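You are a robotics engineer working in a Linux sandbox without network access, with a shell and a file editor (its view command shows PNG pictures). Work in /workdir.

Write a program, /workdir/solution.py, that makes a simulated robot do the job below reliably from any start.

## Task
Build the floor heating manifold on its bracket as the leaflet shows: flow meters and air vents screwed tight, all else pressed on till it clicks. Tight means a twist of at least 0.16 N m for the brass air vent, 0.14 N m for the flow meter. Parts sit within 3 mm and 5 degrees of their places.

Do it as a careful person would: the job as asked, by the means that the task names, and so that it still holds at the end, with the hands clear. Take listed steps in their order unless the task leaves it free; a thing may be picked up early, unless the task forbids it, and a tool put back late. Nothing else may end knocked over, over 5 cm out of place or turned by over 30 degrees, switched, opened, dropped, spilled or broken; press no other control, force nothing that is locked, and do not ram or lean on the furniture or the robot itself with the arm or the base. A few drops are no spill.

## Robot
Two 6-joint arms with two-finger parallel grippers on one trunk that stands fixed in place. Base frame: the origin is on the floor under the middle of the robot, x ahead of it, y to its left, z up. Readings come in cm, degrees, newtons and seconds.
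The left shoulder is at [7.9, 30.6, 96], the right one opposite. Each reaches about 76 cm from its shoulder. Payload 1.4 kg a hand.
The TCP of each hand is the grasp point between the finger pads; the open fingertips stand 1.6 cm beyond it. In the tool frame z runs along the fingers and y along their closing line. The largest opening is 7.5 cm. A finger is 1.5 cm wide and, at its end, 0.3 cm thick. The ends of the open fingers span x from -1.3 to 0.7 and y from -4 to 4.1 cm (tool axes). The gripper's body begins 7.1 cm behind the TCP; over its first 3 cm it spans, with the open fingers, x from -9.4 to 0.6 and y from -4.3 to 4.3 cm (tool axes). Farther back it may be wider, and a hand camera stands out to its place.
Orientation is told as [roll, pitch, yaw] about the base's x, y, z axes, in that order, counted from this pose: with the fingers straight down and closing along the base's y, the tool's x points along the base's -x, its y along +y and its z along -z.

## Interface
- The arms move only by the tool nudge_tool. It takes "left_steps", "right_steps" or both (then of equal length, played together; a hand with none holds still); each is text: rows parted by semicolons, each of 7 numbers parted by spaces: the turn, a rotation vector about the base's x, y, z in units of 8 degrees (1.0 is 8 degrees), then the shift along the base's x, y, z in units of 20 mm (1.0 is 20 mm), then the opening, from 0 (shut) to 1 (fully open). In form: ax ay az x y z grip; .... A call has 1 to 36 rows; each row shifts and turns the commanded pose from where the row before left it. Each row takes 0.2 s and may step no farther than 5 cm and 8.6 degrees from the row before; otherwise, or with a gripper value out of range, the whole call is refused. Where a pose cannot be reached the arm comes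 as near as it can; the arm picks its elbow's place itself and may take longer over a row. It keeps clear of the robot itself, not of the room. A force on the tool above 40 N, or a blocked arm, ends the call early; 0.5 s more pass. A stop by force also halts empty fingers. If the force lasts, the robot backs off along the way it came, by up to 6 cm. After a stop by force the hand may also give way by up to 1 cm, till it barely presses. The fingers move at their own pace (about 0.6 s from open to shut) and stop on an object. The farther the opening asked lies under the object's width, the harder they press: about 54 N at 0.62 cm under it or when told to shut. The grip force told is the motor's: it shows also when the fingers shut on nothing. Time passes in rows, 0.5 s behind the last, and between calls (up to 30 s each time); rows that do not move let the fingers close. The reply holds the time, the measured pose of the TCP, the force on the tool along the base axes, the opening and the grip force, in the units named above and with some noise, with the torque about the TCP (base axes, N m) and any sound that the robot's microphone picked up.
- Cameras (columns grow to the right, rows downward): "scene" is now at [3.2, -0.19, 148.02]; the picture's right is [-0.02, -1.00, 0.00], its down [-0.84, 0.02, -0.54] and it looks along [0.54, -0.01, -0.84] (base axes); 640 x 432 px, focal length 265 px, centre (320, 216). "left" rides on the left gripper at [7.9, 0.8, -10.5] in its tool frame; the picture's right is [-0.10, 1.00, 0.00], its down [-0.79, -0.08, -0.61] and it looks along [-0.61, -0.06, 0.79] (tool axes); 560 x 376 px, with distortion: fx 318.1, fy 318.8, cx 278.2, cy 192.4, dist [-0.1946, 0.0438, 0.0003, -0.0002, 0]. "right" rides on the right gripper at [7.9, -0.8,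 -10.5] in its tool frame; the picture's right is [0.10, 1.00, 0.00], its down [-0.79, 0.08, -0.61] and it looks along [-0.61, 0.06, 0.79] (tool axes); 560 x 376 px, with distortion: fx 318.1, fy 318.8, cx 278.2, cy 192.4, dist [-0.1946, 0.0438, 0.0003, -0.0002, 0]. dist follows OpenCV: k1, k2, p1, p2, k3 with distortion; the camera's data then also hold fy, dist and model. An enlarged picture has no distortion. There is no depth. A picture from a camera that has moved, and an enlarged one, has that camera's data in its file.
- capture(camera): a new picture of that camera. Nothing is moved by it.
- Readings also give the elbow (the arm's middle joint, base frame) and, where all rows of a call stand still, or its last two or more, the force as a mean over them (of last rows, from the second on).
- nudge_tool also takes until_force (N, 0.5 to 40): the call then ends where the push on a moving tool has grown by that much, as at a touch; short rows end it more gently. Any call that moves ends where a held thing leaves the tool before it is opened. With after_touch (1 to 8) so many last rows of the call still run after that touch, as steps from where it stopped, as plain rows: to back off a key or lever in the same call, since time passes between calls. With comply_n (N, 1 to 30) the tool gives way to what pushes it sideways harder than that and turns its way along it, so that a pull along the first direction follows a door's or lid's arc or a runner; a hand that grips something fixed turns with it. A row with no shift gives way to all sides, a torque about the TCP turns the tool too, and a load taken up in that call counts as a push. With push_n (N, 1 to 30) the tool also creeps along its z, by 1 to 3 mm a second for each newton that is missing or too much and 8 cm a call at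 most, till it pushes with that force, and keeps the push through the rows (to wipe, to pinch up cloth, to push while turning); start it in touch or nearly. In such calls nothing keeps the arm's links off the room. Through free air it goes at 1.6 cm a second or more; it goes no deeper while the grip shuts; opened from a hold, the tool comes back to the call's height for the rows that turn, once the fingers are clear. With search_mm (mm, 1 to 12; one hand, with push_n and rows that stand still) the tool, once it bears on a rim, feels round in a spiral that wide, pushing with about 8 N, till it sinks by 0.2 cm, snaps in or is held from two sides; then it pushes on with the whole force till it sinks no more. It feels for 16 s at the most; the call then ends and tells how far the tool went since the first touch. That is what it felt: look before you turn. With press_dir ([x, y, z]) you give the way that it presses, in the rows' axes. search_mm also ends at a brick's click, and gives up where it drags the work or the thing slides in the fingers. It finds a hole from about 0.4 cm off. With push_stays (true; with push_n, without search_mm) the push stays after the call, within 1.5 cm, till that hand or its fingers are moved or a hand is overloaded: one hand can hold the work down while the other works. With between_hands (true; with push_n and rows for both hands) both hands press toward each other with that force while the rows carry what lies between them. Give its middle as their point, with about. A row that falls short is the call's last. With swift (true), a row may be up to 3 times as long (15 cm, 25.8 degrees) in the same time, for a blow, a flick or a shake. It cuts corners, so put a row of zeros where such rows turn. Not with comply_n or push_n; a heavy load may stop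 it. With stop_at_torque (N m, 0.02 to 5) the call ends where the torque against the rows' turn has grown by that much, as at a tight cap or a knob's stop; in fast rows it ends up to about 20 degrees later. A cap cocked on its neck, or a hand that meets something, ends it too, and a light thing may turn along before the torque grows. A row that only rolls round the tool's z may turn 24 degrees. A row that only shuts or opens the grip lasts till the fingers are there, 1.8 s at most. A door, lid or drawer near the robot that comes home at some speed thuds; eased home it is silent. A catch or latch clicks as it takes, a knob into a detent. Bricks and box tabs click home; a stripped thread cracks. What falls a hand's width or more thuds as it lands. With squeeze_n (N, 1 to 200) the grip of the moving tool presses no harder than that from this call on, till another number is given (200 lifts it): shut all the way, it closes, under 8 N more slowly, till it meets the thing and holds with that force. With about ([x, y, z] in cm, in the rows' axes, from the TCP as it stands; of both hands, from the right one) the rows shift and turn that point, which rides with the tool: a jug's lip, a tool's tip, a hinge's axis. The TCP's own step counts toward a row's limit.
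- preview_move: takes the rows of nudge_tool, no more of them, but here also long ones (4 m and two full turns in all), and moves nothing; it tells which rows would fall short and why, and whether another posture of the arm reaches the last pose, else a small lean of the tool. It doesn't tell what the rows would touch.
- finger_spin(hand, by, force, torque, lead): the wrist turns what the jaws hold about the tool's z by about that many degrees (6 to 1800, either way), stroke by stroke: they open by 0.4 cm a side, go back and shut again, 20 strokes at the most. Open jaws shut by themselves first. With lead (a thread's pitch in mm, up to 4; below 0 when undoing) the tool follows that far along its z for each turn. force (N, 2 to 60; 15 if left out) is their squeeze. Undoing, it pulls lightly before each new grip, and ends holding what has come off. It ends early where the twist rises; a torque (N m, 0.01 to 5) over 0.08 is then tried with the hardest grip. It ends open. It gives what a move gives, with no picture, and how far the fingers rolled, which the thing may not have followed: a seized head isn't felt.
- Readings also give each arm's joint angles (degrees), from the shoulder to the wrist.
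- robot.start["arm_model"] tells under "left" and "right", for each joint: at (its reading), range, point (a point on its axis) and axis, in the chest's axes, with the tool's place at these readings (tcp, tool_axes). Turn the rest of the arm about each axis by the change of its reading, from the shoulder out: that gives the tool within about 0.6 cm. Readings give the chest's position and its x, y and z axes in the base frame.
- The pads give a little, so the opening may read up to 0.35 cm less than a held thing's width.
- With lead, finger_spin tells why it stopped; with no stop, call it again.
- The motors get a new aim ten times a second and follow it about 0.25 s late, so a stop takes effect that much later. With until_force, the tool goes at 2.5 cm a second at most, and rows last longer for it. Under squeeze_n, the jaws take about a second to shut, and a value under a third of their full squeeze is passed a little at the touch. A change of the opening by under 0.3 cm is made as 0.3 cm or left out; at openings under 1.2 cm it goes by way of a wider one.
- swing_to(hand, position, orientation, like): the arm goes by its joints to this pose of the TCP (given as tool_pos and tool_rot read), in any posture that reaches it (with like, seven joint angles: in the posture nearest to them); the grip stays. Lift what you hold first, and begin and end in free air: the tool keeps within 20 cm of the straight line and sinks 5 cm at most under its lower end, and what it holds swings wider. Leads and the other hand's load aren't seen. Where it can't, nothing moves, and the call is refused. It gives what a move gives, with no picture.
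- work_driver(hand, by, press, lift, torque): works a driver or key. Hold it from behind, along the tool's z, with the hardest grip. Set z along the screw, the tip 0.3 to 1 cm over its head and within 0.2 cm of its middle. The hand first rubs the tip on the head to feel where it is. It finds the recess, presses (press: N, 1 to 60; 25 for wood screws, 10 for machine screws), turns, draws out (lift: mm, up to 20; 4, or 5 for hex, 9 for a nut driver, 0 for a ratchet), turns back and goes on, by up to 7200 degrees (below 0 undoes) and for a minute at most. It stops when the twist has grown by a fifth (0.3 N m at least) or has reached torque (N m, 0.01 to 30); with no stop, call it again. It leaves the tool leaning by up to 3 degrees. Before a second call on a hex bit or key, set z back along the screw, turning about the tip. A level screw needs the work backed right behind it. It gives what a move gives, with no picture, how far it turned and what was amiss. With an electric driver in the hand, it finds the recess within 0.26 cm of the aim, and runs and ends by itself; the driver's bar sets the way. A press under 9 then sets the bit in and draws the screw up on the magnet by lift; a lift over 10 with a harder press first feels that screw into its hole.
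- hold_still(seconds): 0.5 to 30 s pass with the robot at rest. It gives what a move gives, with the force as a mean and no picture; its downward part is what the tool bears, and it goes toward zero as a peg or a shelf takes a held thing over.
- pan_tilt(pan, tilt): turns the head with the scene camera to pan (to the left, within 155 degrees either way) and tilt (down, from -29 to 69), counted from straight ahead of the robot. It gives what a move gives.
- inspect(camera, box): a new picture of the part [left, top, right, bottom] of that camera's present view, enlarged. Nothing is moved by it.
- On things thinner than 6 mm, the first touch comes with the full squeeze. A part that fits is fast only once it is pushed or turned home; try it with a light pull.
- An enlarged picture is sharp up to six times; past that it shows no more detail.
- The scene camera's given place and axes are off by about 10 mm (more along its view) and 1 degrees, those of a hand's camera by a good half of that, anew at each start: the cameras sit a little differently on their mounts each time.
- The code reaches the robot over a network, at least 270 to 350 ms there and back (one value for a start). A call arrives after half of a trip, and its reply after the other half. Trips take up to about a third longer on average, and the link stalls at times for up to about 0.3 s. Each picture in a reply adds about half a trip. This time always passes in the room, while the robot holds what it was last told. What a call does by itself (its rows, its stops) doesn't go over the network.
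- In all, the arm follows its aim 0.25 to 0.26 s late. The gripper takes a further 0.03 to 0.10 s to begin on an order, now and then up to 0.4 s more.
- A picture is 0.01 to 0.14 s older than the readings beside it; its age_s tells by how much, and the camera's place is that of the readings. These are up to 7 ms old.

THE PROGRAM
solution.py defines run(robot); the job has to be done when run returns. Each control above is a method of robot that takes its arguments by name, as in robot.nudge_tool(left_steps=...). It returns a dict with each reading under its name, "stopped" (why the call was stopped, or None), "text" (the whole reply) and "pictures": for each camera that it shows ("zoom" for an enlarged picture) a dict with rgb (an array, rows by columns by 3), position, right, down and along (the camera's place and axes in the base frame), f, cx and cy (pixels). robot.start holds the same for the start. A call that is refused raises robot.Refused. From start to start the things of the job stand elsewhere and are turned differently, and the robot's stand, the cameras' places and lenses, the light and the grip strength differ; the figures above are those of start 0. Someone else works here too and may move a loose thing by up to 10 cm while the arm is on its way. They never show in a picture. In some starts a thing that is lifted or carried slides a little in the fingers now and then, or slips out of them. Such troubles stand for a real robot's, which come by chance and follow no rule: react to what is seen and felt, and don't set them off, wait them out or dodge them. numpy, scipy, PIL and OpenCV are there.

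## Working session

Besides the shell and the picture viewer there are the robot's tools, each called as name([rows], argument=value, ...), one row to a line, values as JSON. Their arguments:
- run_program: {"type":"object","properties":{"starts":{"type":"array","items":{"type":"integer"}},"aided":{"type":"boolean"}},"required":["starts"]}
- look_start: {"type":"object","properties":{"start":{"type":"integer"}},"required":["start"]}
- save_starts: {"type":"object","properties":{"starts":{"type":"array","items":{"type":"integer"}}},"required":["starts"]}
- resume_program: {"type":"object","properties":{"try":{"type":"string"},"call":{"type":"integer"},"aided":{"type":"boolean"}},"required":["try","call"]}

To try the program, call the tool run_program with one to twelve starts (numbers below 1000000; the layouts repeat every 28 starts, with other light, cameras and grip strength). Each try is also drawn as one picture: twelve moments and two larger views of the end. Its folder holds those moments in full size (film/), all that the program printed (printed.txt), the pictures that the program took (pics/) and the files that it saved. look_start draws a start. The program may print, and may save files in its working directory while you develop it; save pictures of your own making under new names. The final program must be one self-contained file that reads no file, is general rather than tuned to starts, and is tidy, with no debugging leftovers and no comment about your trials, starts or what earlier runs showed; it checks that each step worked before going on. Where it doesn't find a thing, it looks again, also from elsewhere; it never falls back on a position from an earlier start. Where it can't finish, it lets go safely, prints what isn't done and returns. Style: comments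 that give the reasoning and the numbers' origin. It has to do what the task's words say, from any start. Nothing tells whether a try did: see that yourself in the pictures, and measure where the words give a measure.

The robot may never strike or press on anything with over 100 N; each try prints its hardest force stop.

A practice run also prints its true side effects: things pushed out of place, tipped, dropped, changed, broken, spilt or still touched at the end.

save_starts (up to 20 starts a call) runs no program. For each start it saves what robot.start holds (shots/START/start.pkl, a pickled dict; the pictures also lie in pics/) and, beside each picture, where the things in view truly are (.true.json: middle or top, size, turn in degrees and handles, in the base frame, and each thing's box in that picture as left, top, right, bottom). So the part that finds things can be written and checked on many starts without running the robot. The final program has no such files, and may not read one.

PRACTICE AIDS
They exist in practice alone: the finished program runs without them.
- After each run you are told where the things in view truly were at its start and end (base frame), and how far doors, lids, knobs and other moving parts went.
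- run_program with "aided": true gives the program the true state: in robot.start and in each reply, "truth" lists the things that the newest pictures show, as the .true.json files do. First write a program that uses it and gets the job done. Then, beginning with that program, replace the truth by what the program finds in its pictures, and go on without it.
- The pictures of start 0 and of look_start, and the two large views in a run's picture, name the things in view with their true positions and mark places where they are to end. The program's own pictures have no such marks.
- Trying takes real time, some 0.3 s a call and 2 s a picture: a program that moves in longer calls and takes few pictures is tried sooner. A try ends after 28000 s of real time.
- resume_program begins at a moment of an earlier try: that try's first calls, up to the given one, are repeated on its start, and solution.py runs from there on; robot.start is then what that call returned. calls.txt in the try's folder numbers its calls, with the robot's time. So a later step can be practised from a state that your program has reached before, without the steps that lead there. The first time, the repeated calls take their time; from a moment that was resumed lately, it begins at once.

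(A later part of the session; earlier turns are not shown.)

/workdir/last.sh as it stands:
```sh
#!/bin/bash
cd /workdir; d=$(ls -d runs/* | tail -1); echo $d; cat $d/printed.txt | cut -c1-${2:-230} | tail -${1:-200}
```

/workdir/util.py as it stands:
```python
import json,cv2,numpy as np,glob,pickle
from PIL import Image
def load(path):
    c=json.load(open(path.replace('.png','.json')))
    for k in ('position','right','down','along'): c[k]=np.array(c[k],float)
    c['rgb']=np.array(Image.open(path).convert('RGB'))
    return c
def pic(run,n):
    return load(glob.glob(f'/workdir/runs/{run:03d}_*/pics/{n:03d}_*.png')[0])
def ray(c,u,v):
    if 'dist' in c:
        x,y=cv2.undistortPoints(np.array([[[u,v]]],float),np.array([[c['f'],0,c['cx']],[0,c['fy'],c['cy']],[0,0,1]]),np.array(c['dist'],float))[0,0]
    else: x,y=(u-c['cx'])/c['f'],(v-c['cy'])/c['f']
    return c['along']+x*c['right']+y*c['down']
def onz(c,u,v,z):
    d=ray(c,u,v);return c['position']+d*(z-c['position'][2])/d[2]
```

```bash
cd /workdir && cat devx.py exp.py; ls runs | tail -5
```

```text
import pickle,time,os,sys,json
np.set_printoptions(precision=2,suppress=True,linewidth=200)
NAMES={'red flow bar':'red bar','blue return bar':'blue bar','flow meter':'flow meter','red locking collar':'collar','brass air vent':'air vent','white valve head':'valve head','red thermometer':'red thermometer','blue thermometer':'blue thermometer'}
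def said(t): return [l for l in t.split('\n') if l and not l.startswith(('left','right','chest','head','time','stops so'))]
class Proxy:
    def __init__(s,robot,n=0): s.rb=robot;s.n=n;s.start=robot.start;s.Refused=robot.Refused;s.truth=[];s.t=0
    def __getattr__(s,k):
        if k.startswith('__') or k=='rb': raise AttributeError(k)
        def f(**kw):
            s.n+=1;r=getattr(s.rb,k)(**kw)
            if 'truth' in r and k in('capture','inspect'): s.truth=r['truth']
            s.t=r.get('time',s.t)
            if k=='nudge_tool' and said(r['text']): print('   [%d] SAID'%s.n,said(r['text']))
            return r
        return f
    def __getstate__(s): return dict(n=s.n,t=s.t,truth=[])
def _note(self,*w): print('[%d %.0f]'%(self.robot.n,self.robot.t),*[round(float(x),2) if isinstance(x,(float,np.floating)) else x for x in w])
Cell.note=_note
def _ns():
    import types;m=types.ModuleType('devns');m.__dict__.update(globals());sys.modules['devns']=m
    for v in list(globals().values()):
        if isinstance(v,type) and v.__module__ in('<run_path>','devns','__main__'): v.__module__='devns'
def save(c,tag):
    _ns();pickle.dump(c,open('ck_%s.pkl'%tag,'wb'));print('CHECKPOINT',tag,c.robot.n)
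def restore(robot,path):
    _ns();c=pickle.load(open('/workdir/runs/'+path,'rb'));c.robot.__dict__.update(rb=robot,start=robot.start,Refused=robot.Refused);return c
def show(a,tag):
    r=a.reply;k=a.side;T=a.here()
    print('[%d %.0f]'%(a.robot.n,r['time']),tag,'err',gap(T,a.pose_at(a.goal)),'p',T[:3,3],'F',a.force(),r[k+'_torque'],r[k+'_gripper_width'],r[k+'_finger_force'])
def truth(c,name,near=None):
    ts=[t for t in c.robot.truth if NAMES.get(t['name'])==name]
    if near is not None: ts=sorted(ts,key=lambda t:norm(np.array(t['centre'])-near))[:1]
    print('   TRUTH',name,*['%s yaw %s tilt %s z %s;'%(t['centre'],t['yaw'],t['tilt'],t['foot_top_z']) for t in ts])
def hzoom(c,arm,P,k=3):
    v=arm.robot.start['pictures'][arm.side] if 0 else None
    p=carry(inv(arm.here()@arm.mount),P);u,w=278+300*p[0]/p[2],192+300*p[1]/p[2];a,b=280/k,188/k
    u=np.clip(u,a,560-a);w=np.clip(w,b,376-b)
    return c.robot.inspect(camera=arm.side,box=[int(u-a),int(w-b),int(u+a),int(w+b)])
def up(T,h): return nudged(T,[0,0,h,0,0,0])
def err(a,goal,tag=''):
    T=a.here();print('[%d %.0f]'%(a.robot.n,a.reply['time']),tag,'off',gap(T,goal),'F',a.force(),a.reply[a.side+'_torque'],a.width(),'bias',a.bias)
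def stroke(R,foot,grip,a0,a1,tilt,push=0,**kw):
    n=int(abs(a1-a0)/8)+1
    return R.follow([R.within_reach(grip_pose(foot,grip,a,tilt)) for a in np.linspace(a0,a1,n+1)[1:]],push=(0,0,-push),**kw)
def probe(c,R,m,seat,entry,forces=(4,8,12,16,20,25,30)):
    p=c.plan(m,seat,[R]);print(m.name,p[0],p[2:])
    c.take(m,p)
    S=seat@flat([0,0,0],p.set_azimuth-p.take_azimuth)
    c.travel(R,lifted(S@inv(R.hold),entry+1));c.align(R,S,entry+.4);truth(c,m.name,seat[:3,3]);hzoom(c,R,seat[:3,3]+[0,0,entry],2.5)
    for h in np.arange(entry-.4,-2,-.7):
        G=lifted(S@inv(R.hold),h);R.follow(R.straight(G,.4));z=(R.here()@R.hold)[2,3]-seat[2,3];print('cmd %.1f z %.2f'%(h,z),R.force())
        if z>h+.35: break
    R.look();truth(c,m.name,seat[:3,3]);G=lifted(S@inv(R.hold),z-.1)
    for f in forces:
        s=R.follow(R.straight(G,.5),push=c.push_for(R,f));print('push',f,gap(R.here(),G)[:3],R.force())
        if 'heard' in s: break
    R.follow([R.goal]);R.look();truth(c,m.name,seat[:3,3]);hzoom(c,R,seat[:3,3]+[0,0,1],2.5)
    m.pose=lifted(S,z-.1);return p,S
def run(robot):
    c=restore(robot,'022_start0/ck_snug.pkl');L,R=c.arms['left'],c.arms['right'];c.note=lambda *w: None if w[0]=='  miss' else Cell.note(c,*w)
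    red=c.named('red bar',True)[0];blue=c.named('blue bar',True)[0];seat=red.pose@pose([0,0,BODY+.07])
    m=min(c.named('flow meter'),key=lambda t:norm(t.pose[:3,3]-seat[:3,3]));m.pose,m.fixed=seat,True
    R.move(R.straight(R.here()@STANDOFF))
    for name,S,e in (('collar',lifted(seat,2.6),3.8),('valve head',blue.pose@pose([0,-5.5,BODY]),1.6),('blue thermometer',blue.pose@pose([0,POCKET,BODY+.1]),2.0)):
        m=min(c.named(name),key=lambda t:abs(t.pose[1,3]+10))
        p,S=probe(c,R,m,S,e);c.release(R,p.grip.width);m.fixed=True
    del c.note;save(c,'pressed')
019_start0
020_start0
021_start0
022_start0
023_start0
```

View /workdir/start0/pics/000_scene.png

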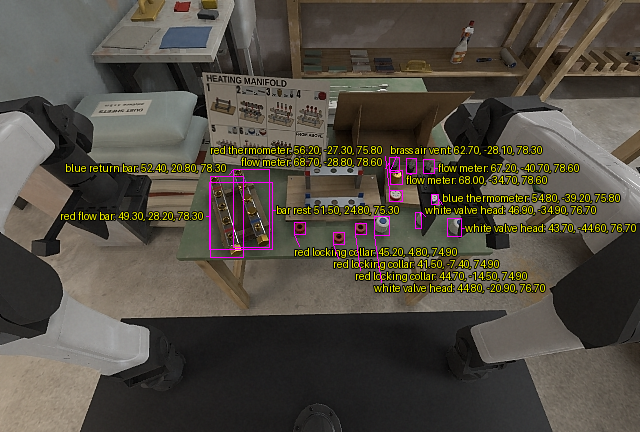

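```bash
cd /workdir && ./last.sh 120 200; ls runs/023_start0/pics | tail -20; ls tmp | head -50
```

```text
runs/023_start0
collar 0.9977952416968314 (Grip(toe=0.3, past=0.3, width=3.2), np.int64(45), np.float64(-7.5), np.float64(22.5))
[278 531]   thing collar 0.86 102 [ 0.05 -0.02  0.07 -0.09  0.28 -0.   -0.24  0.07  0.  ]
[280 534]   thing collar 0.86 132 [-0.09  0.11  0.01 -0.    0.19 -0.    0.1  -0.13  0.  ]
[282 538]   width 3.25
[283 538]   held 0.82 112 [ 0.01 -0.03  0.09  0.08  1.   -0.21]
[290 552]   held 0.81 110 [-0.02 -0.01  0.05  0.05  0.64 -0.09]
[290 552]   hand 0.78 533 [-0.   -0.01 -0.02  0.12 -0.2   0.2 ] [0.03 0.01 0.02]
[290 552]   off [ 0.17  0.23  0.27 -0.05  0.21  0.36]
[292 554]   held 0.83 111 [-0.   -0.01  0.    0.13  0.03 -0.18]
[292 554]   hand 0.77 556 [-0.16  0.19 -0.09  0.05  0.05  0.3 ] [0.03 0.01 0.02]
[292 554]   off [-0.11 -0.02 -0.01 -0.07  0.16 -0.11]
   TRUTH collar [62.5, -6.3, 93.5] yaw -79.0 tilt 1 z [92.5, 94.4];
cmd 3.4 z 3.40 [ 0.12 -0.09  1.15]
cmd 2.7 z 2.77 [-0.02 -0.18  1.15]
cmd 2.0 z 2.03 [-1.67 -0.61  5.32]
cmd 1.3 z 1.85 [-6.07 -2.75 11.78]
   TRUTH collar [62.6, -6.4, 91.5] yaw -79.0 tilt 2 z [90.5, 92.5];
push 4 [-0.24 -0.11 -0.14] [-0.69 -0.68 -1.14]
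push 8 [-0.37 -0.02 -0.53] [3.94 1.66 1.29]
push 12 [-0.55 -0.05 -0.82] [6.57 2.58 3.59]
push 16 [-0.61 -0.15 -1.33] [6.92 2.57 3.7 ]
push 20 [-0.7  -0.1  -1.68] [10.96  3.92  4.58]
push 25 [-0.77 -0.15 -2.3 ] [15.39  6.06  6.69]
push 30 [-0.79 -0.17 -2.48] [13.36  4.87  6.7 ]
   TRUTH collar [62.6, -6.5, 91.2] yaw -79.0 tilt 1 z [90.2, 92.1];
valve head 0.8989533180079723 (Grip(toe=1.8, past=0.6, width=4.0), np.int64(30), np.float64(-45.0), np.float64(45.0))
[314 590]   thing valve head 0.76 227 [ 0.03  0.    0.08  0.25  0.42  0.   -0.14 -0.02 -0.  ]
[316 593]   thing valve head 0.71 277 [-0.03  0.09  0.07  0.21  0.07 -0.    0.04 -0.17  0.  ]
[318 597]   width 3.89
[319 597]   held 0.78 255 [ 0.02 -0.   -0.05 -0.06 -0.07  0.02]
[323 609]   held 0.84 258 [ 0.01  0.01 -0.01  0.04  0.02  0.01]
[323 609]   hand 0.59 1183 [ 0.05 -0.06  0.01 -0.14 -0.2   0.01] [0.01 0.01 0.01]
[323 609]   off [ 0.03 -0.19  0.08 -0.34 -0.33 -0.17]
[325 611]   held 0.82 258 [ 0.   -0.   -0.02 -0.01 -0.17  0.  ]
[325 611]   hand 0.58 1180 [-0.01 -0.02 -0.02 -0.06 -0.03  0.02] [0.01 0.01 0.01]
[325 611]   off [-0.13 -0.01  0.05  0.3  -0.07 -0.03]
   TRUTH valve head [52.4, -12.0, 86.5] yaw 27.0 tilt 0 z [83.7, 89.2];
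cmd 1.2 z 1.17 [-0.1  -0.39  0.13]
cmd 0.5 z 0.50 [-0.07 -0.15  0.24]
cmd -0.2 z -0.18 [-0.07 -0.22  0.14]
cmd -0.9 z -1.06 [-1.68 -0.39 -0.26]
cmd -1.6 z -1.66 [-0.21 -0.09 -0.02]
   TRUTH valve head [52.7, -12.1, 82.8] yaw 26.0 tilt 0 z [80.1, 85.5];
push 4 [-0.34 -0.24 -0.54] [-0.4  -0.15 -0.24]
push 8 [-0.87 -0.52 -1.14] [-0.13  0.77 -0.78]
push 12 [-1.17 -0.55 -1.41] [0.8  1.19 1.27]
push 16 [-1.28 -0.61 -1.5 ] [1.27 1.58 3.73]
push 20 [-1.43 -0.66 -1.63] [1.83 1.78 9.27]
push 25 [-1.51 -0.66 -1.74] [ 2.12  1.15 13.7 ]
push 30 [-1.76 -0.77 -1.99] [ 2.03  1.93 17.5 ]
   TRUTH valve head [52.4, -12.0, 82.1] yaw 27.0 tilt 0 z [79.4, 84.8];
blue thermometer 0.7584422646180737 (Grip(toe=2.25, past=0.15, width=4.0), np.int64(45), np.float64(-37.5), np.float64(37.5))
[348 647]   thing blue thermometer 0.72 136 [ 0.    0.05 -0.02  0.08 -0.16  0.01 -0.   -0.37  0.  ]
[350 650]   thing blue thermometer 0.9 28 [ 0.01  0.01  0.   -0.   -0.02  0.   -0.01 -0.03  0.  ]
Traceback (most recent call last):
  File "solution.py", line 1264, in run
    p,S=probe(c,R,m,S,e);c.release(R,p.grip.width);m.fixed=True
        ~~~~~^^^^^^^^^^^
  File "solution.py", line 1245, in probe
    c.take(m,p)
    ~~~~~~^^^^^
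  File "solution.py", line 1162, in take
    raise Trouble('the %s is not where it was' % thing.name)
devns.Trouble: the blue thermometer is not where it was
367_right.json
367_right.png
370_right.json
370_right.png
375_right.json
375_right.png
377_right.json
377_right.png
378_zoom.json
378_zoom.png
384_right.json
384_right.png
393_right.json
393_right.png
394_zoom.json
394_zoom.png
401_right.json
401_right.png
403_right.json
403_right.png
a.png
b.png
err0.pkl
err5.pkl
fing.pkl
m.png
m2.png
parts.pkl
parts2.pkl
```

```bash
cd /workdir && for r in 019 020 021 022; do echo == $r; cut -c1-200 runs/${r}_start0/printed.txt | tail -42; done
```

```text
== 019
      trim want [-0.02  0.18] daim [-0.03  1.24] got [ 0.02 -0.01 -0.43 -0.23  0.3  -0.  ] lead [ 0.25 -0.15]
      trim want [-0.38 -0.3 ] daim [-1.56 -0.32] got [ 0.06  0.08 -0.05 -0.05  0.01 -0.01] lead [-0.28 -1.37]
      trim want [-0.31 -0.1 ] daim [-0.28 -0.07] got [-0.1   0.08 -0.08  0.04 -0.1  -0.1 ] lead [-0.6  -1.34]
      trim want [-0.31 -0.37] daim [-0.27 -0.37] got [ 0.13 -0.32  0.68 -0.52 -0.11 -0.1 ] lead [-0.35 -1.6 ]
      trim want [-0.27  0.13] daim [-0.29  1.25] got [-0.01 -0.34  0.71 -0.52  0.11 -0.  ] lead [-0.12 -0.46]
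      trim want [0.86 0.28] daim [2.03 0.28] got [ 0.04  0.31 -1.43  0.95  0.39  1.3 ] lead [ 0.97 -0.57]
      trim want [-0.12  0.11] daim [-1.31  0.12] got [-0.08  0.55 -1.43  0.02  0.01  0.31] lead [-0.37 -0.47]
      trim want [ 0.92 -0.08] daim [ 2.13 -1.19] got [ 0.01 -0.42  1.33 -0.64 -0.21  0.11] lead [ 2.41 -1.46]
      trim want [0.5  0.17] daim [0.35 1.26] got [ 0.04  0.61 -1.76  2.42  0.09 -0.  ] lead [ 0.34 -0.29]
      trim want [-0.55  0.23] daim [-1.56  0.23] got [-0.03 -0.06  0.63 -1.29  0.31  0.1 ] lead [ 0.07 -0.38]
[143 254]   held 0.79 166 [ 0.    0.01  0.09 -0.05  0.5   0.08]
[143 254]   hand 0.62 1147 [-0.03 -0.05 -0.07 -0.06  0.07 -0.04] [0.01 0.01 0.01]
[143 254]   off [ 0.09 -0.02 -0.3  -0.2   0.92 -1.  ]
      trim want [0.01 0.13] daim [0.1 1.2] got [-0.08 -0.17  0.24 -0.17  0.09 -0.1 ] lead [ 0.21 -0.07]
      trim want [ 0.02 -0.25] daim [ 0.24 -1.35] got [ 0.11  0.03 -0.84 -0.07 -0.1  -0.01] lead [ 0.52 -1.32]
      trim want [0.86 0.19] daim [1.72 1.31] got [-0.03  0.04 -0.58  1.87  0.3   0.  ] lead [ 0.38 -0.32]
      trim want [-0.49 -0.19] daim [-1.59 -1.28] got [ 0.03 -0.07  0.63 -1.18 -0.31 -0.2 ] lead [-0.04 -1.29]
      trim want [-0.5  0.3] daim [-0.57  1.38] got [-0.02  0.22  1.   -0.81  0.41  0.8 ] lead [ 0.2  -0.31]
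      trim want [-0.11 -0.14] daim [-0.14 -1.23] got [-0.    0.39 -0.45 -0.06 -0.3   0.19] lead [ 0.12 -1.24]
      trim want [0.21 0.19] daim [1.41 1.27] got [ 0.09 -0.18  0.47 -0.33  0.2   0.21] lead [ 1.86 -0.17]
      trim want [0.16 0.34] daim [0.11 0.34] got [-0.09  0.25 -0.53  0.4  -0.01  0.2 ] lead [1.57 0.17]
      trim want [0.14 0.12] daim [0.16 0.09] got [-0.12  0.01 -0.01 -0.02  0.01 -0.  ] lead [1.75 0.25]
      trim want [ 0.31 -0.02] daim [ 0.3  -0.25] got [ 0.31 -0.36 -0.19  1.5   0.3  -1.2 ] lead [ 0.55 -0.3 ]
      trim want [-0.9  0.1] daim [-1.98  0.35] got [ 0.14  0.03 -0.26 -0.74  0.59 -0.1 ] lead [-0.69 -0.54]
      trim want [ 0.09 -0.07] daim [ 1.31 -0.98] got [-0.02 -0.18  0.67 -0.12 -0.4   0.01] lead [ 0.73 -1.11]
      trim want [-0.35  0.28] daim [-1.57  1.21] got [-0.03  0.01 -0.17 -0.6   0.31 -0.11] lead [-0.24 -0.22]
      trim want [ 0.41 -0.17] daim [ 1.59 -1.27] got [ 0.09 -0.05  0.12  0.4  -0.1  -0.  ] lead [ 0.95 -1.4 ]
[159 275]   held 0.78 167 [-0.   -0.    0.    0.   -0.07 -0.01]
[159 275]   hand 0.62 1138 [ 0.1  -0.2  -0.14 -0.07  0.   -0.28] [0.01 0.01 0.01]
[159 275]   off [ 0.02 -0.08 -0.1  -0.88 -0.46  0.29]
      trim want [-0.03 -0.25] daim [-0.49 -0.24] got [-0.02 -0.17  0.52  0.07 -0.6   0.01] lead [ 0.39 -1.04]
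      trim want [-0.53  0.29] daim [-1.26  1.36] got [ 0.03  0.08 -0.92 -0.32  0.69  0.  ] lead [-0.55 -0.37]
      trim want [ 0.63 -0.31] daim [ 1.85 -1.37] got [-0.01 -0.52  1.08 -0.18 -0.69 -0.01] lead [ 1.48 -1.05]
      trim want [-0.01  0.35] daim [-0.25  1.41] got [ 0.03 -0.01 -0.38  0.43  0.89  0.  ] lead [ 0.8  -0.53]
   TRUTH flow meter [62.6, -6.6, 89.9] yaw -57.0 tilt 1 z [86.7, 93.2];
CHECKPOINT over 164
[165 284] down 0.7 off [ 0.03 -0.27 -0.25 -0.31  0.29 -0.46] F [-3.9  -1.48  0.24] [-0.2, 0.03, 0.02] 2.44 bias [-0.33  0.68 -1.34  0.4  -1.03 -0.22]
   TRUTH flow meter [62.5, -6.5, 89.5] yaw -57.0 tilt 0 z [86.3, 92.7];
[167 286] down 0.4 off [-0.   -0.16  0.11 -0.14  0.19 -0.4 ] F [-0.54 -0.45  1.79] [-0.15, 0.01, 0.02] 2.44 bias [-0.33  0.68 -1.34  0.4  -1.03 -0.22]
   TRUTH flow meter [62.5, -6.5, 89.5] yaw -56.0 tilt 0 z [86.3, 92.7];
[169 288] down 0.0 off [-0.02 -0.13  0.46 -0.12  0.16 -0.37] F [ 0.58 -0.49  4.76] [-0.21, 0.04, 0.01] 2.44 bias [-0.33  0.68 -1.34  0.4  -1.03 -0.22]
   TRUTH flow meter [62.5, -6.5, 89.5] yaw -56.0 tilt 0 z [86.3, 92.7];
== 020
[21.52 37.24 74.77 22.15 92.89 -1.7 ] [-0.23  0.21 -0.15  0.27 -1.17 -0.89]
4 aim 0.00 [ 0.01  0.    0.01  0.01 -0.    0.  ] [-0.01  0.01 -0.01]
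4 aim 0.00 [ 0.01  0.01  0.01  0.   -0.    0.  ] [-0.01  0.01 -0.02]
4 aim 0.20 [ 0.    0.02  0.02  0.01 -0.    0.  ] [-0.01  0.   -0.03]
4 aim 0.40 [-0.01 -0.03  0.11  0.02  0.   -0.  ] [-0.04 -0.03 -0.05]
4 aim 0.60 [0.02 0.04 0.03 0.05 0.1  0.  ] [-0.03 -0.02 -0.07]
4 aim 0.80 [-0.05  0.07 -0.02  0.1   0.12 -0.  ] [ 0.   -0.09 -0.08]
4 aim 1.00 [-0.05  0.07 -0.03  0.09  0.12 -0.  ] [ 0.01 -0.09 -0.07]
4 aim 1.20 [-0.04  0.07  0.22  0.13  0.31 -0.1 ] [-0.08 -0.18 -0.24]
4 aim 1.40 [-0.01  0.07  0.21  0.12  0.3  -0.1 ] [-0.09 -0.15 -0.24]
4 aim 1.60 [ 0.06  0.22 -0.31  0.22  0.91 -0.  ] [ 0.1  -0.18 -0.05]
4 aim 1.80 [-0.07  0.21 -0.25  0.19  0.89 -0.1 ] [ 0.14 -0.31 -0.06]
4 aim 2.00 [ 0.02  0.16  0.05  0.16  1.1  -0.1 ] [ 0.02 -0.32 -0.21]
4 aim 2.00 [ 0.02  0.16  0.06  0.18  1.09 -0.1 ] [ 0.01 -0.32 -0.22]
4 aim 2.00 [ 0.02  0.17  0.06  0.18  1.09 -0.1 ] [ 0.01 -0.32 -0.23]
4 aim 1.60 [ 0.08  0.2   0.08  0.18  1.1  -0.1 ] [-0.02 -0.27 -0.27]
4 aim 1.20 [ 0.01  0.16  0.2   0.12  1.   -0.1 ] [-0.03 -0.32 -0.31]
4 aim 0.80 [ 0.06  0.28 -0.45  0.26  0.81 -0.1 ] [ 0.13 -0.14 -0.02]
4 aim 0.40 [ 0.04  0.16  0.13  0.34  0.29 -0.1 ] [-0.15 -0.11 -0.32]
4 aim 0.00 [-0.03  0.24 -0.29  0.33 -0.19 -0.1 ] [-0.01  0.02 -0.11]
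3 aim 0.30 [ 0.01  0.18  0.28  0.29 -0.1  -0.1 ] [-0.22 -0.05 -0.43]
3 aim 0.60 [-0.05  0.21 -0.11  0.48 -0.29 -0.1 ] [-0.13 -0.02 -0.25]
3 aim 0.90 [-0.02  0.27 -0.38  1.13 -0.19 -0.1 ] [-0.24 -0.07 -0.28]
3 aim 1.20 [-0.    0.16  0.08  1.09 -0.2  -0.1 ] [-0.41 -0.11 -0.48]
3 aim 1.50 [ 0.11  0.16  0.19  1.11 -0.2  -0.1 ] [-0.5  -0.02 -0.56]
3 aim 1.80 [-0.04  0.24 -0.    1.92 -0.29 -0.1 ] [-0.65 -0.22 -0.69]
3 aim 2.10 [-0.02  0.2   0.06  1.87 -0.29 -0.1 ] [-0.66 -0.2  -0.68]
3 aim 2.10 [-0.02  0.2   0.06  1.87 -0.29 -0.1 ] [-0.66 -0.2  -0.68]
3 aim 1.60 [-0.04  0.2   0.1   1.9  -0.29 -0.1 ] [-0.68 -0.23 -0.72]
3 aim 1.10 [ 0.03  0.2   0.02  1.91 -0.21 -0.1 ] [-0.67 -0.17 -0.66]
3 aim 0.60 [-0.08  0.25 -0.2   1.82 -0.37 -0.11] [-0.53 -0.19 -0.54]
3 aim 0.10 [-0.05  0.2   0.04  1.13 -0.39 -0.1 ] [-0.41 -0.1  -0.5 ]
== 021
35 
40 [-7.5 52.5]
45 [-15.  60.]
50 [-22.5  67.5]
55 [-30.  75.]
60 [-30.   67.5]
65 [-30.   67.5]
70 [-15.   67.5]
75 [-7.5  7.5]
[172 300] back err [ 0.03 -0.07 -0.04  0.39 -0.03 -0.43] p [63.1  -6.89 88.64] F [-3.74  0.01 -0.24] [0.0, -0.05, 0.03] 3.57 0.1
[173 302] shut err [-0.05 -0.05 -0.29  0.34  0.11  0.12] p [63.01 -6.87 88.39] F [-0.44  0.11  0.2 ] [0.03, 0.0, 0.01] 2.49 16.0
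[174 307] turned err [-0.05 -0.06 -0.49  0.44  1.12  0.21] p [62.57 -5.82 88.19] F [-1.64 -3.29  0.78] [-0.15, 0.14, 0.05] 2.49 16.7
   TRUTH flow meter [62.5, -6.5, 89.4] yaw 161.0 tilt 0 z [86.2, 92.6];
[178 315] back err [ 0.07  0.01  0.02  0.41 -0.09 -0.21] p [63.14 -6.81 88.7 ] F [-3.52  0.08 -0.05] [-0.01, 0.03, -0.05] 3.6 0.0
[179 317] shut err [-0.05  0.14  0.05  1.06 -0.01  0.41] p [63.01 -6.68 88.73] F [-3.35 -0.3   0.52] [0.08, -0.17, -0.07] 2.49 16.4
[180 322] turned err [ 0.09 -0.15 -0.15  0.08  0.57 -0.16] p [62.72 -5.91 88.52] F [-1.98 -3.02  2.7 ] [-0.11, 0.08, 0.05] 2.49 15.9
   TRUTH flow meter [62.5, -6.5, 89.4] yaw 58.0 tilt 0 z [86.2, 92.6];
[184 330] back err [ 0.07  0.03  0.06  0.46 -0.03 -0.1 ] p [63.13 -6.79 88.74] F [-3.4  -0.01 -0.07] [-0.05, -0.03, -0.04] 3.6 0.0
[185 332] shut err [-0.04  0.14  0.1   1.11  0.03  0.44] p [63.02 -6.68 88.78] F [-1.55 -0.4   1.27] [0.06, -0.07, -0.02] 2.49 15.8
[186 337] turned err [ 0.09 -0.17 -0.13 -0.36  0.24 -0.51] p [62.72 -5.93 88.55] F [-1.53 -2.12  3.71] [0.06, 0.12, 0.01] 2.46 16.3
   TRUTH flow meter [62.5, -6.5, 89.3] yaw -43.0 tilt 0 z [86.1, 92.5];
[190 345] back err [ 0.09  0.07  0.06  0.57 -0.18 -0.03] p [63.15 -6.75 88.74] F [-3.45 -0.06 -0.26] [0.0, -0.02, -0.04] 3.57 0.0
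[191 347] shut err [-0.01  0.14  0.09  0.94  0.01  0.37] p [63.05 -6.68 88.77] F [-2.38 -0.37  0.95] [-0.01, -0.09, -0.04] 2.49 16.1
[192 352] turned err [ 0.12 -0.17 -0.11 -0.19  0.55 -0.03] p [62.74 -5.93 88.56] F [-2.68 -2.95  3.11] [-0.18, 0.12, 0.02] 2.49 15.9
   TRUTH flow meter [62.5, -6.5, 89.3] yaw -142.0 tilt 0 z [86.1, 92.5];
[196 360] back err [ 0.08  0.04  0.04  0.35 -0.03 -0.13] p [63.14 -6.78 88.72] F [-3.41 -0.08  0.06] [0.0, 0.0, -0.06] 3.6 0.1
[197 362] shut err [ 0.01 -0.04 -0.42  0.06  0.11  0.39] p [63.07 -6.86 88.26] F [-0.43  0.59  0.35] [-0.13, 0.02, -0.04] 2.49 15.8
[198 367] turned err [-0.02 -0.07 -0.6   0.41  1.4   0.45] p [62.61 -5.83 88.08] F [-1.47 -3.2   0.24] [-0.1, 0.07, 0.04] 2.49 16.2
   TRUTH flow meter [62.5, -6.5, 89.3] yaw 119.0 tilt 0 z [86.1, 92.5];
[202 375] back err [ 0.07  0.04  0.05  0.49  0.09 -0.37] p [63.13 -6.78 88.73] F [-3.02 -0.14  0.11] [-0.03, 0.0, -0.01] 3.6 0.0
[203 376] shut err [ 0.01 -0.02 -0.41  0.33  0.3   0.07] p [63.07 -6.84 88.27] F [-0.4   0.25  0.17] [-0.03, -0.05, -0.03] 2.49 16.1
[204 381] turned err [ 0.04 -0.1  -0.56  0.03  0.79 -0.22] p [62.67 -5.86 88.11] F [ 1.47 -0.86  1.94] [-0.02, 0.07, 0.04] 2.49 16.3
   TRUTH flow meter [62.5, -6.5, 89.2] yaw 20.0 tilt 0 z [86.0, 92.4];
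[208 389] back err [ 0.07  0.07  0.08  0.54  0.11 -0.25] p [63.13 -6.75 88.76] F [-3.78  0.23 -0.12] [-0.03, 0.01, -0.03] 3.6 0.1
[209 391] shut err [-0.02 -0.02 -0.22  0.47  0.24 -0.1 ] p [63.04 -6.84 88.46] F [0.64 0.1  0.35] [-0.12, 0.12, -0.06] 2.49 16.2
[210 396] turned err [ 0.02 -0.12 -0.42 -0.01  0.94  0.18] p [62.65 -5.88 88.26] F [-2.03 -3.29  1.55] [-0.13, 0.08, 0.05] 2.49 16.2
   TRUTH flow meter [62.5, -6.5, 89.2] yaw -79.0 tilt 0 z [86.0, 92.4];
[214 404] back err [ 0.03  0.07  0.03  0.71 -0.13  0.11] p [63.09 -6.75 88.7 ] F [-3.55  0.14 -0.07] [0.0, -0.01, -0.04] 3.6 0.0
[215 405] shut err [0.03 0.1  0.08 0.63 0.1  0.28] p [63.09 -6.72 88.76] F [-4.29 -0.66 -0.02] [0.03, -0.07, -0.07] 2.49 15.9
[216 411] turned err [ 0.2  -0.22 -0.13 -0.35 -0.03 -0.67] p [62.83 -5.98 88.55] F [-0.9  -1.56  4.09] [-0.11, -0.06, 0.03] 2.46 15.9
   TRUTH flow meter [62.5, -6.5, 89.1] yaw -178.0 tilt 0 z [85.9, 92.3];
CHECKPOINT turned 219
== 022
224 squeeze 10 12.4 ['0.02/0.02 lag 1.5', '0.08/0.09 lag 0.8', '0.09/0.11 lag 0.9']
   TRUTH flow meter [62.5, -6.5, 89.1] yaw 80.0 tilt 0 z [85.9, 92.3];
232 squeeze 10 7.0 ['0.02/0.03 lag 1.5', '0.04/0.05 lag 1.1', '0.09/0.11 lag 0.9']
   TRUTH flow meter [62.5, -6.5, 89.0] yaw -18.0 tilt 0 z [85.8, 92.2];
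240 squeeze 10 10.3 ['0.08/0.08 lag 2.0', '0.14/0.15 lag 1.5', '0.20/0.19 lag 0.5']
   TRUTH flow meter [62.5, -6.5, 89.0] yaw -54.0 tilt 0 z [85.8, 92.2];
248 squeeze 10 8.9 ['0.22/0.23 lag 1.8', '0.08/0.08 lag 0.3', '0.09/0.09 lag -0.3']
   TRUTH flow meter [62.5, -6.5, 89.0] yaw -57.0 tilt 0 z [85.8, 92.2];
256 squeeze 10 12.3 ['0.14/0.14 lag 1.9', '0.14/0.15 lag 1.3', '0.20/0.20 lag 0.8']
   TRUTH flow meter [62.5, -6.5, 89.0] yaw -57.0 tilt 0 z [85.8, 92.2];
264 squeeze 10 11.9 ['0.28/0.28 lag 2.0', '0.14/0.15 lag 1.7', '0.16/0.16 lag 0.9']
   TRUTH flow meter [62.5, -6.5, 89.0] yaw -57.0 tilt 0 z [85.8, 92.2];
272 squeeze 10 7.6 ['0.18/0.19 lag 1.7', '0.07/0.08 lag 1.4', '0.15/0.15 lag 1.1']
   TRUTH flow meter [62.5, -6.5, 89.0] yaw -57.0 tilt 0 z [85.8, 92.2];
CHECKPOINT snug 275
280 squeeze 14 14.6 ['0.21/0.21 lag 2.4', '0.21/0.22 lag 1.7', '0.18/0.18 lag 1.0']
   TRUTH flow meter [62.5, -6.5, 89.0] yaw -57.0 tilt 0 z [85.8, 92.2];
288 squeeze 20 17.1 ['0.29/0.30 lag 1.7', '0.22/0.23 lag 2.1', '0.25/0.25 lag 1.3']
   TRUTH flow meter [62.5, -6.5, 89.0] yaw -57.0 tilt 0 z [85.8, 92.2];
296 squeeze 28 26.9 ['0.43/0.44 lag 2.8', '0.33/0.33 lag 2.5', '0.42/0.42 lag 1.5']
   TRUTH flow meter [62.5, -6.5, 89.0] yaw -57.0 tilt 0 z [85.8, 92.2];
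```

```bash
cd /workdir && cat t9.py; cat lib.py; ls shots | head -30; python - <<'E'
import json
t=json.load(open('/workdir/shots/0/pics/000_scene.true.json')) if __import__('os').path.exists('/workdir/shots/0/pics/000_scene.true.json') else None
print(str(t)[:3000])
E
```

```text
from lib import *
class RB: start=start(0)
A={s:Arm(RB,s) for s in('left','right')};R=A['right']
N={'flow meter':'flow meter','brass air vent':'air vent','red thermometer':'red thermometer','blue thermometer':'blue thermometer','white valve head':'valve head','red locking collar':'collar'}
def job(st):
    tr=json.load(open(f'shots/{st}/pics/000_scene.true.json'))['things']
    th=[Thing(N[t['name']],flat(t['centre'][:2]+[74+STOCK[N[t['name']]]])) for t in tr if t['name'] in N]
    M=[t for t in th if t.name=='flow meter'];y=[t['yaw'] for t in tr if t['name']=='flow meter'][0]+90
    mid=np.mean([m.pose[:3,3] for m in M],0);th.append(Thing('block',flat([*mid[:2],74],y)@pose([-6.3,0,0])))
    out=[]
    for m in M:
        for g in GRIPS['flow meter']:
            C=comforts(R,m.pose,g,3,[t for t in th if t is not m]).max(1)
            out.append('%d %s %.1f '%(st,m.pose[:2,3],g.toe)+''.join('.' if c<0 else str(min(9,int(c*10))) for c in C))
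    return '\n'.join(' | '.join(out[i:i+3]) for i in (0,3,6))
from multiprocessing import Pool
t=time.time()
with Pool(4) as p: print('\n'.join(p.map(job,[0,3,6,10,4,2])))
print(time.time()-t)
import glob,pickle,time,json,sys
for f in sorted(glob.glob('/workdir/src/[0-8]*.py')): exec(compile(open(f).read(),f,'exec'))
from util import pic,load
from PIL import Image
np.set_printoptions(precision=2,suppress=True,linewidth=200)
_c=open('/workdir/cal.py').read();exec(_c[_c.index('def overlay'):])
def pics(folder,kind=''): return sorted(glob.glob(f'/workdir/runs/{folder}/pics/*{kind}.png'))
def start(st): return pickle.load(open(f'/workdir/shots/{st}/start.pkl','rb'))
0
1
10
11
12
13
14
15
16
17
2
3
4
5
6
7
8
9
{'time_s': 0.0, 'things': [{'name': 'red flow bar', 'centre': [49.3, 28.2, 78.3], 'size': [30.9, 3.5, 7.1], 'yaw': 23.0, 'tilt': 0, 'foot_top_z': [74.8, 81.9], 'box': [210, 176, 243, 257]}, {'name': 'blue return bar', 'centre': [52.4, 20.8, 78.3], 'size': [30.9, 3.5, 7.1], 'yaw': 23.0, 'tilt': 0, 'foot_top_z': [74.8, 81.9], 'box': [233, 169, 269, 247]}, {'name': 'flow meter', 'centre': [68.7, -28.8, 78.6], 'size': [2.6, 2.6, 6.4], 'yaw': -97.0, 'tilt': 0, 'foot_top_z': [75.4, 81.8], 'box': [389, 157, 399, 172]}, {'name': 'flow meter', 'centre': [68.0, -34.7, 78.6], 'size': [2.6, 2.6, 6.4], 'yaw': -97.0, 'tilt': 0, 'foot_top_z': [75.4, 81.8], 'box': [406, 158, 416, 173]}, {'name': 'flow meter', 'centre': [67.2, -40.7, 78.6], 'size': [2.6, 2.6, 6.4], 'yaw': -97.0, 'tilt': 0, 'foot_top_z': [75.4, 81.8], 'box': [423, 159, 434, 173]}, {'name': 'red locking collar', 'centre': [45.2, 4.8, 74.9], 'size': [3.2, 3.2, 1.8], 'yaw': -81.0, 'tilt': 0, 'foot_top_z': [74.0, 75.8], 'box': [294, 222, 305, 234]}, {'name': 'red locking collar', 'centre': [41.5, -7.4, 74.9], 'size': [3.2, 3.2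, 1.8], 'yaw': -108.0, 'tilt': 0, 'foot_top_z': [74.0, 75.8], 'box': [333, 232, 344, 244]}, {'name': 'red locking collar', 'centre': [44.7, -14.5, 74.9], 'size': [3.2, 3.2, 1.8], 'yaw': -66.0, 'tilt': 0, 'foot_top_z': [74.0, 75.8], 'box': [355, 223, 366, 234]}, {'name': 'brass air vent', 'centre': [62.7, -28.1, 78.3], 'size': [3.3, 3.3, 5.8], 'yaw': -97.0, 'tilt': 0, 'foot_top_z': [75.4, 81.2], 'box': [390, 170, 402, 184]}, {'name': 'brass air vent', 'centre': [61.3, -40.0, 78.3], 'size': [3.3, 3.3, 5.8], 'yaw': -97.0, 'tilt': 0, 'foot_top_z': [75.4, 81.2]}, {'name': 'white valve head', 'centre': [44.8, -20.9, 76.7], 'size': [4.0, 4.0, 5.4], 'yaw': -63.0, 'tilt': 0, 'foot_top_z': [74.0, 79.4], 'box': [374, 216, 389, 235]}, {'name': 'white valve head', 'centre': [46.9, -34.9, 76.7], 'size': [4.0, 4.0, 5.4], 'yaw': -100.0, 'tilt': 0, 'foot_top_z': [74.0, 79.4], 'box': [415, 212, 421, 228]}, {'name': 'white valve head', 'centre': [43.7, -44.6, 76.7], 'size': [4.0, 4.0, 5.4], 'yaw': -88.0, 'tilt': 0, 'foot_top_z': [74.0, 79.4], 'box': [447, 218, 461, 236]}, {'name': 'red thermometer', 'centre': [56.2, -27.3, 75.8], 'size': [4.0, 4.0, 3.3], 'yaw': -97.0, 'tilt': 0, 'foot_top_z': [74.2, 77.5], 'box': [389, 190, 402, 201]}, {'name': 'blue thermometer', 'centre': [54.8, -39.2, 75.8], 'size': [4.0, 4.0, 3.3], 'yaw': -97.0, 'tilt': 0, 'foot_top_z': [74.2, 77.5], 'box': [431, 194, 438, 204]}, {'name': 'bar rest', 'centre': [51.5, 24.8, 75.3], 'size': [15.0, 22.0, 2.6], 'yaw': -67.0, 'tilt': 0, 'foot_top_z': [74.0, 76.6], 'box': [209, 182, 272, 249]}]}
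```

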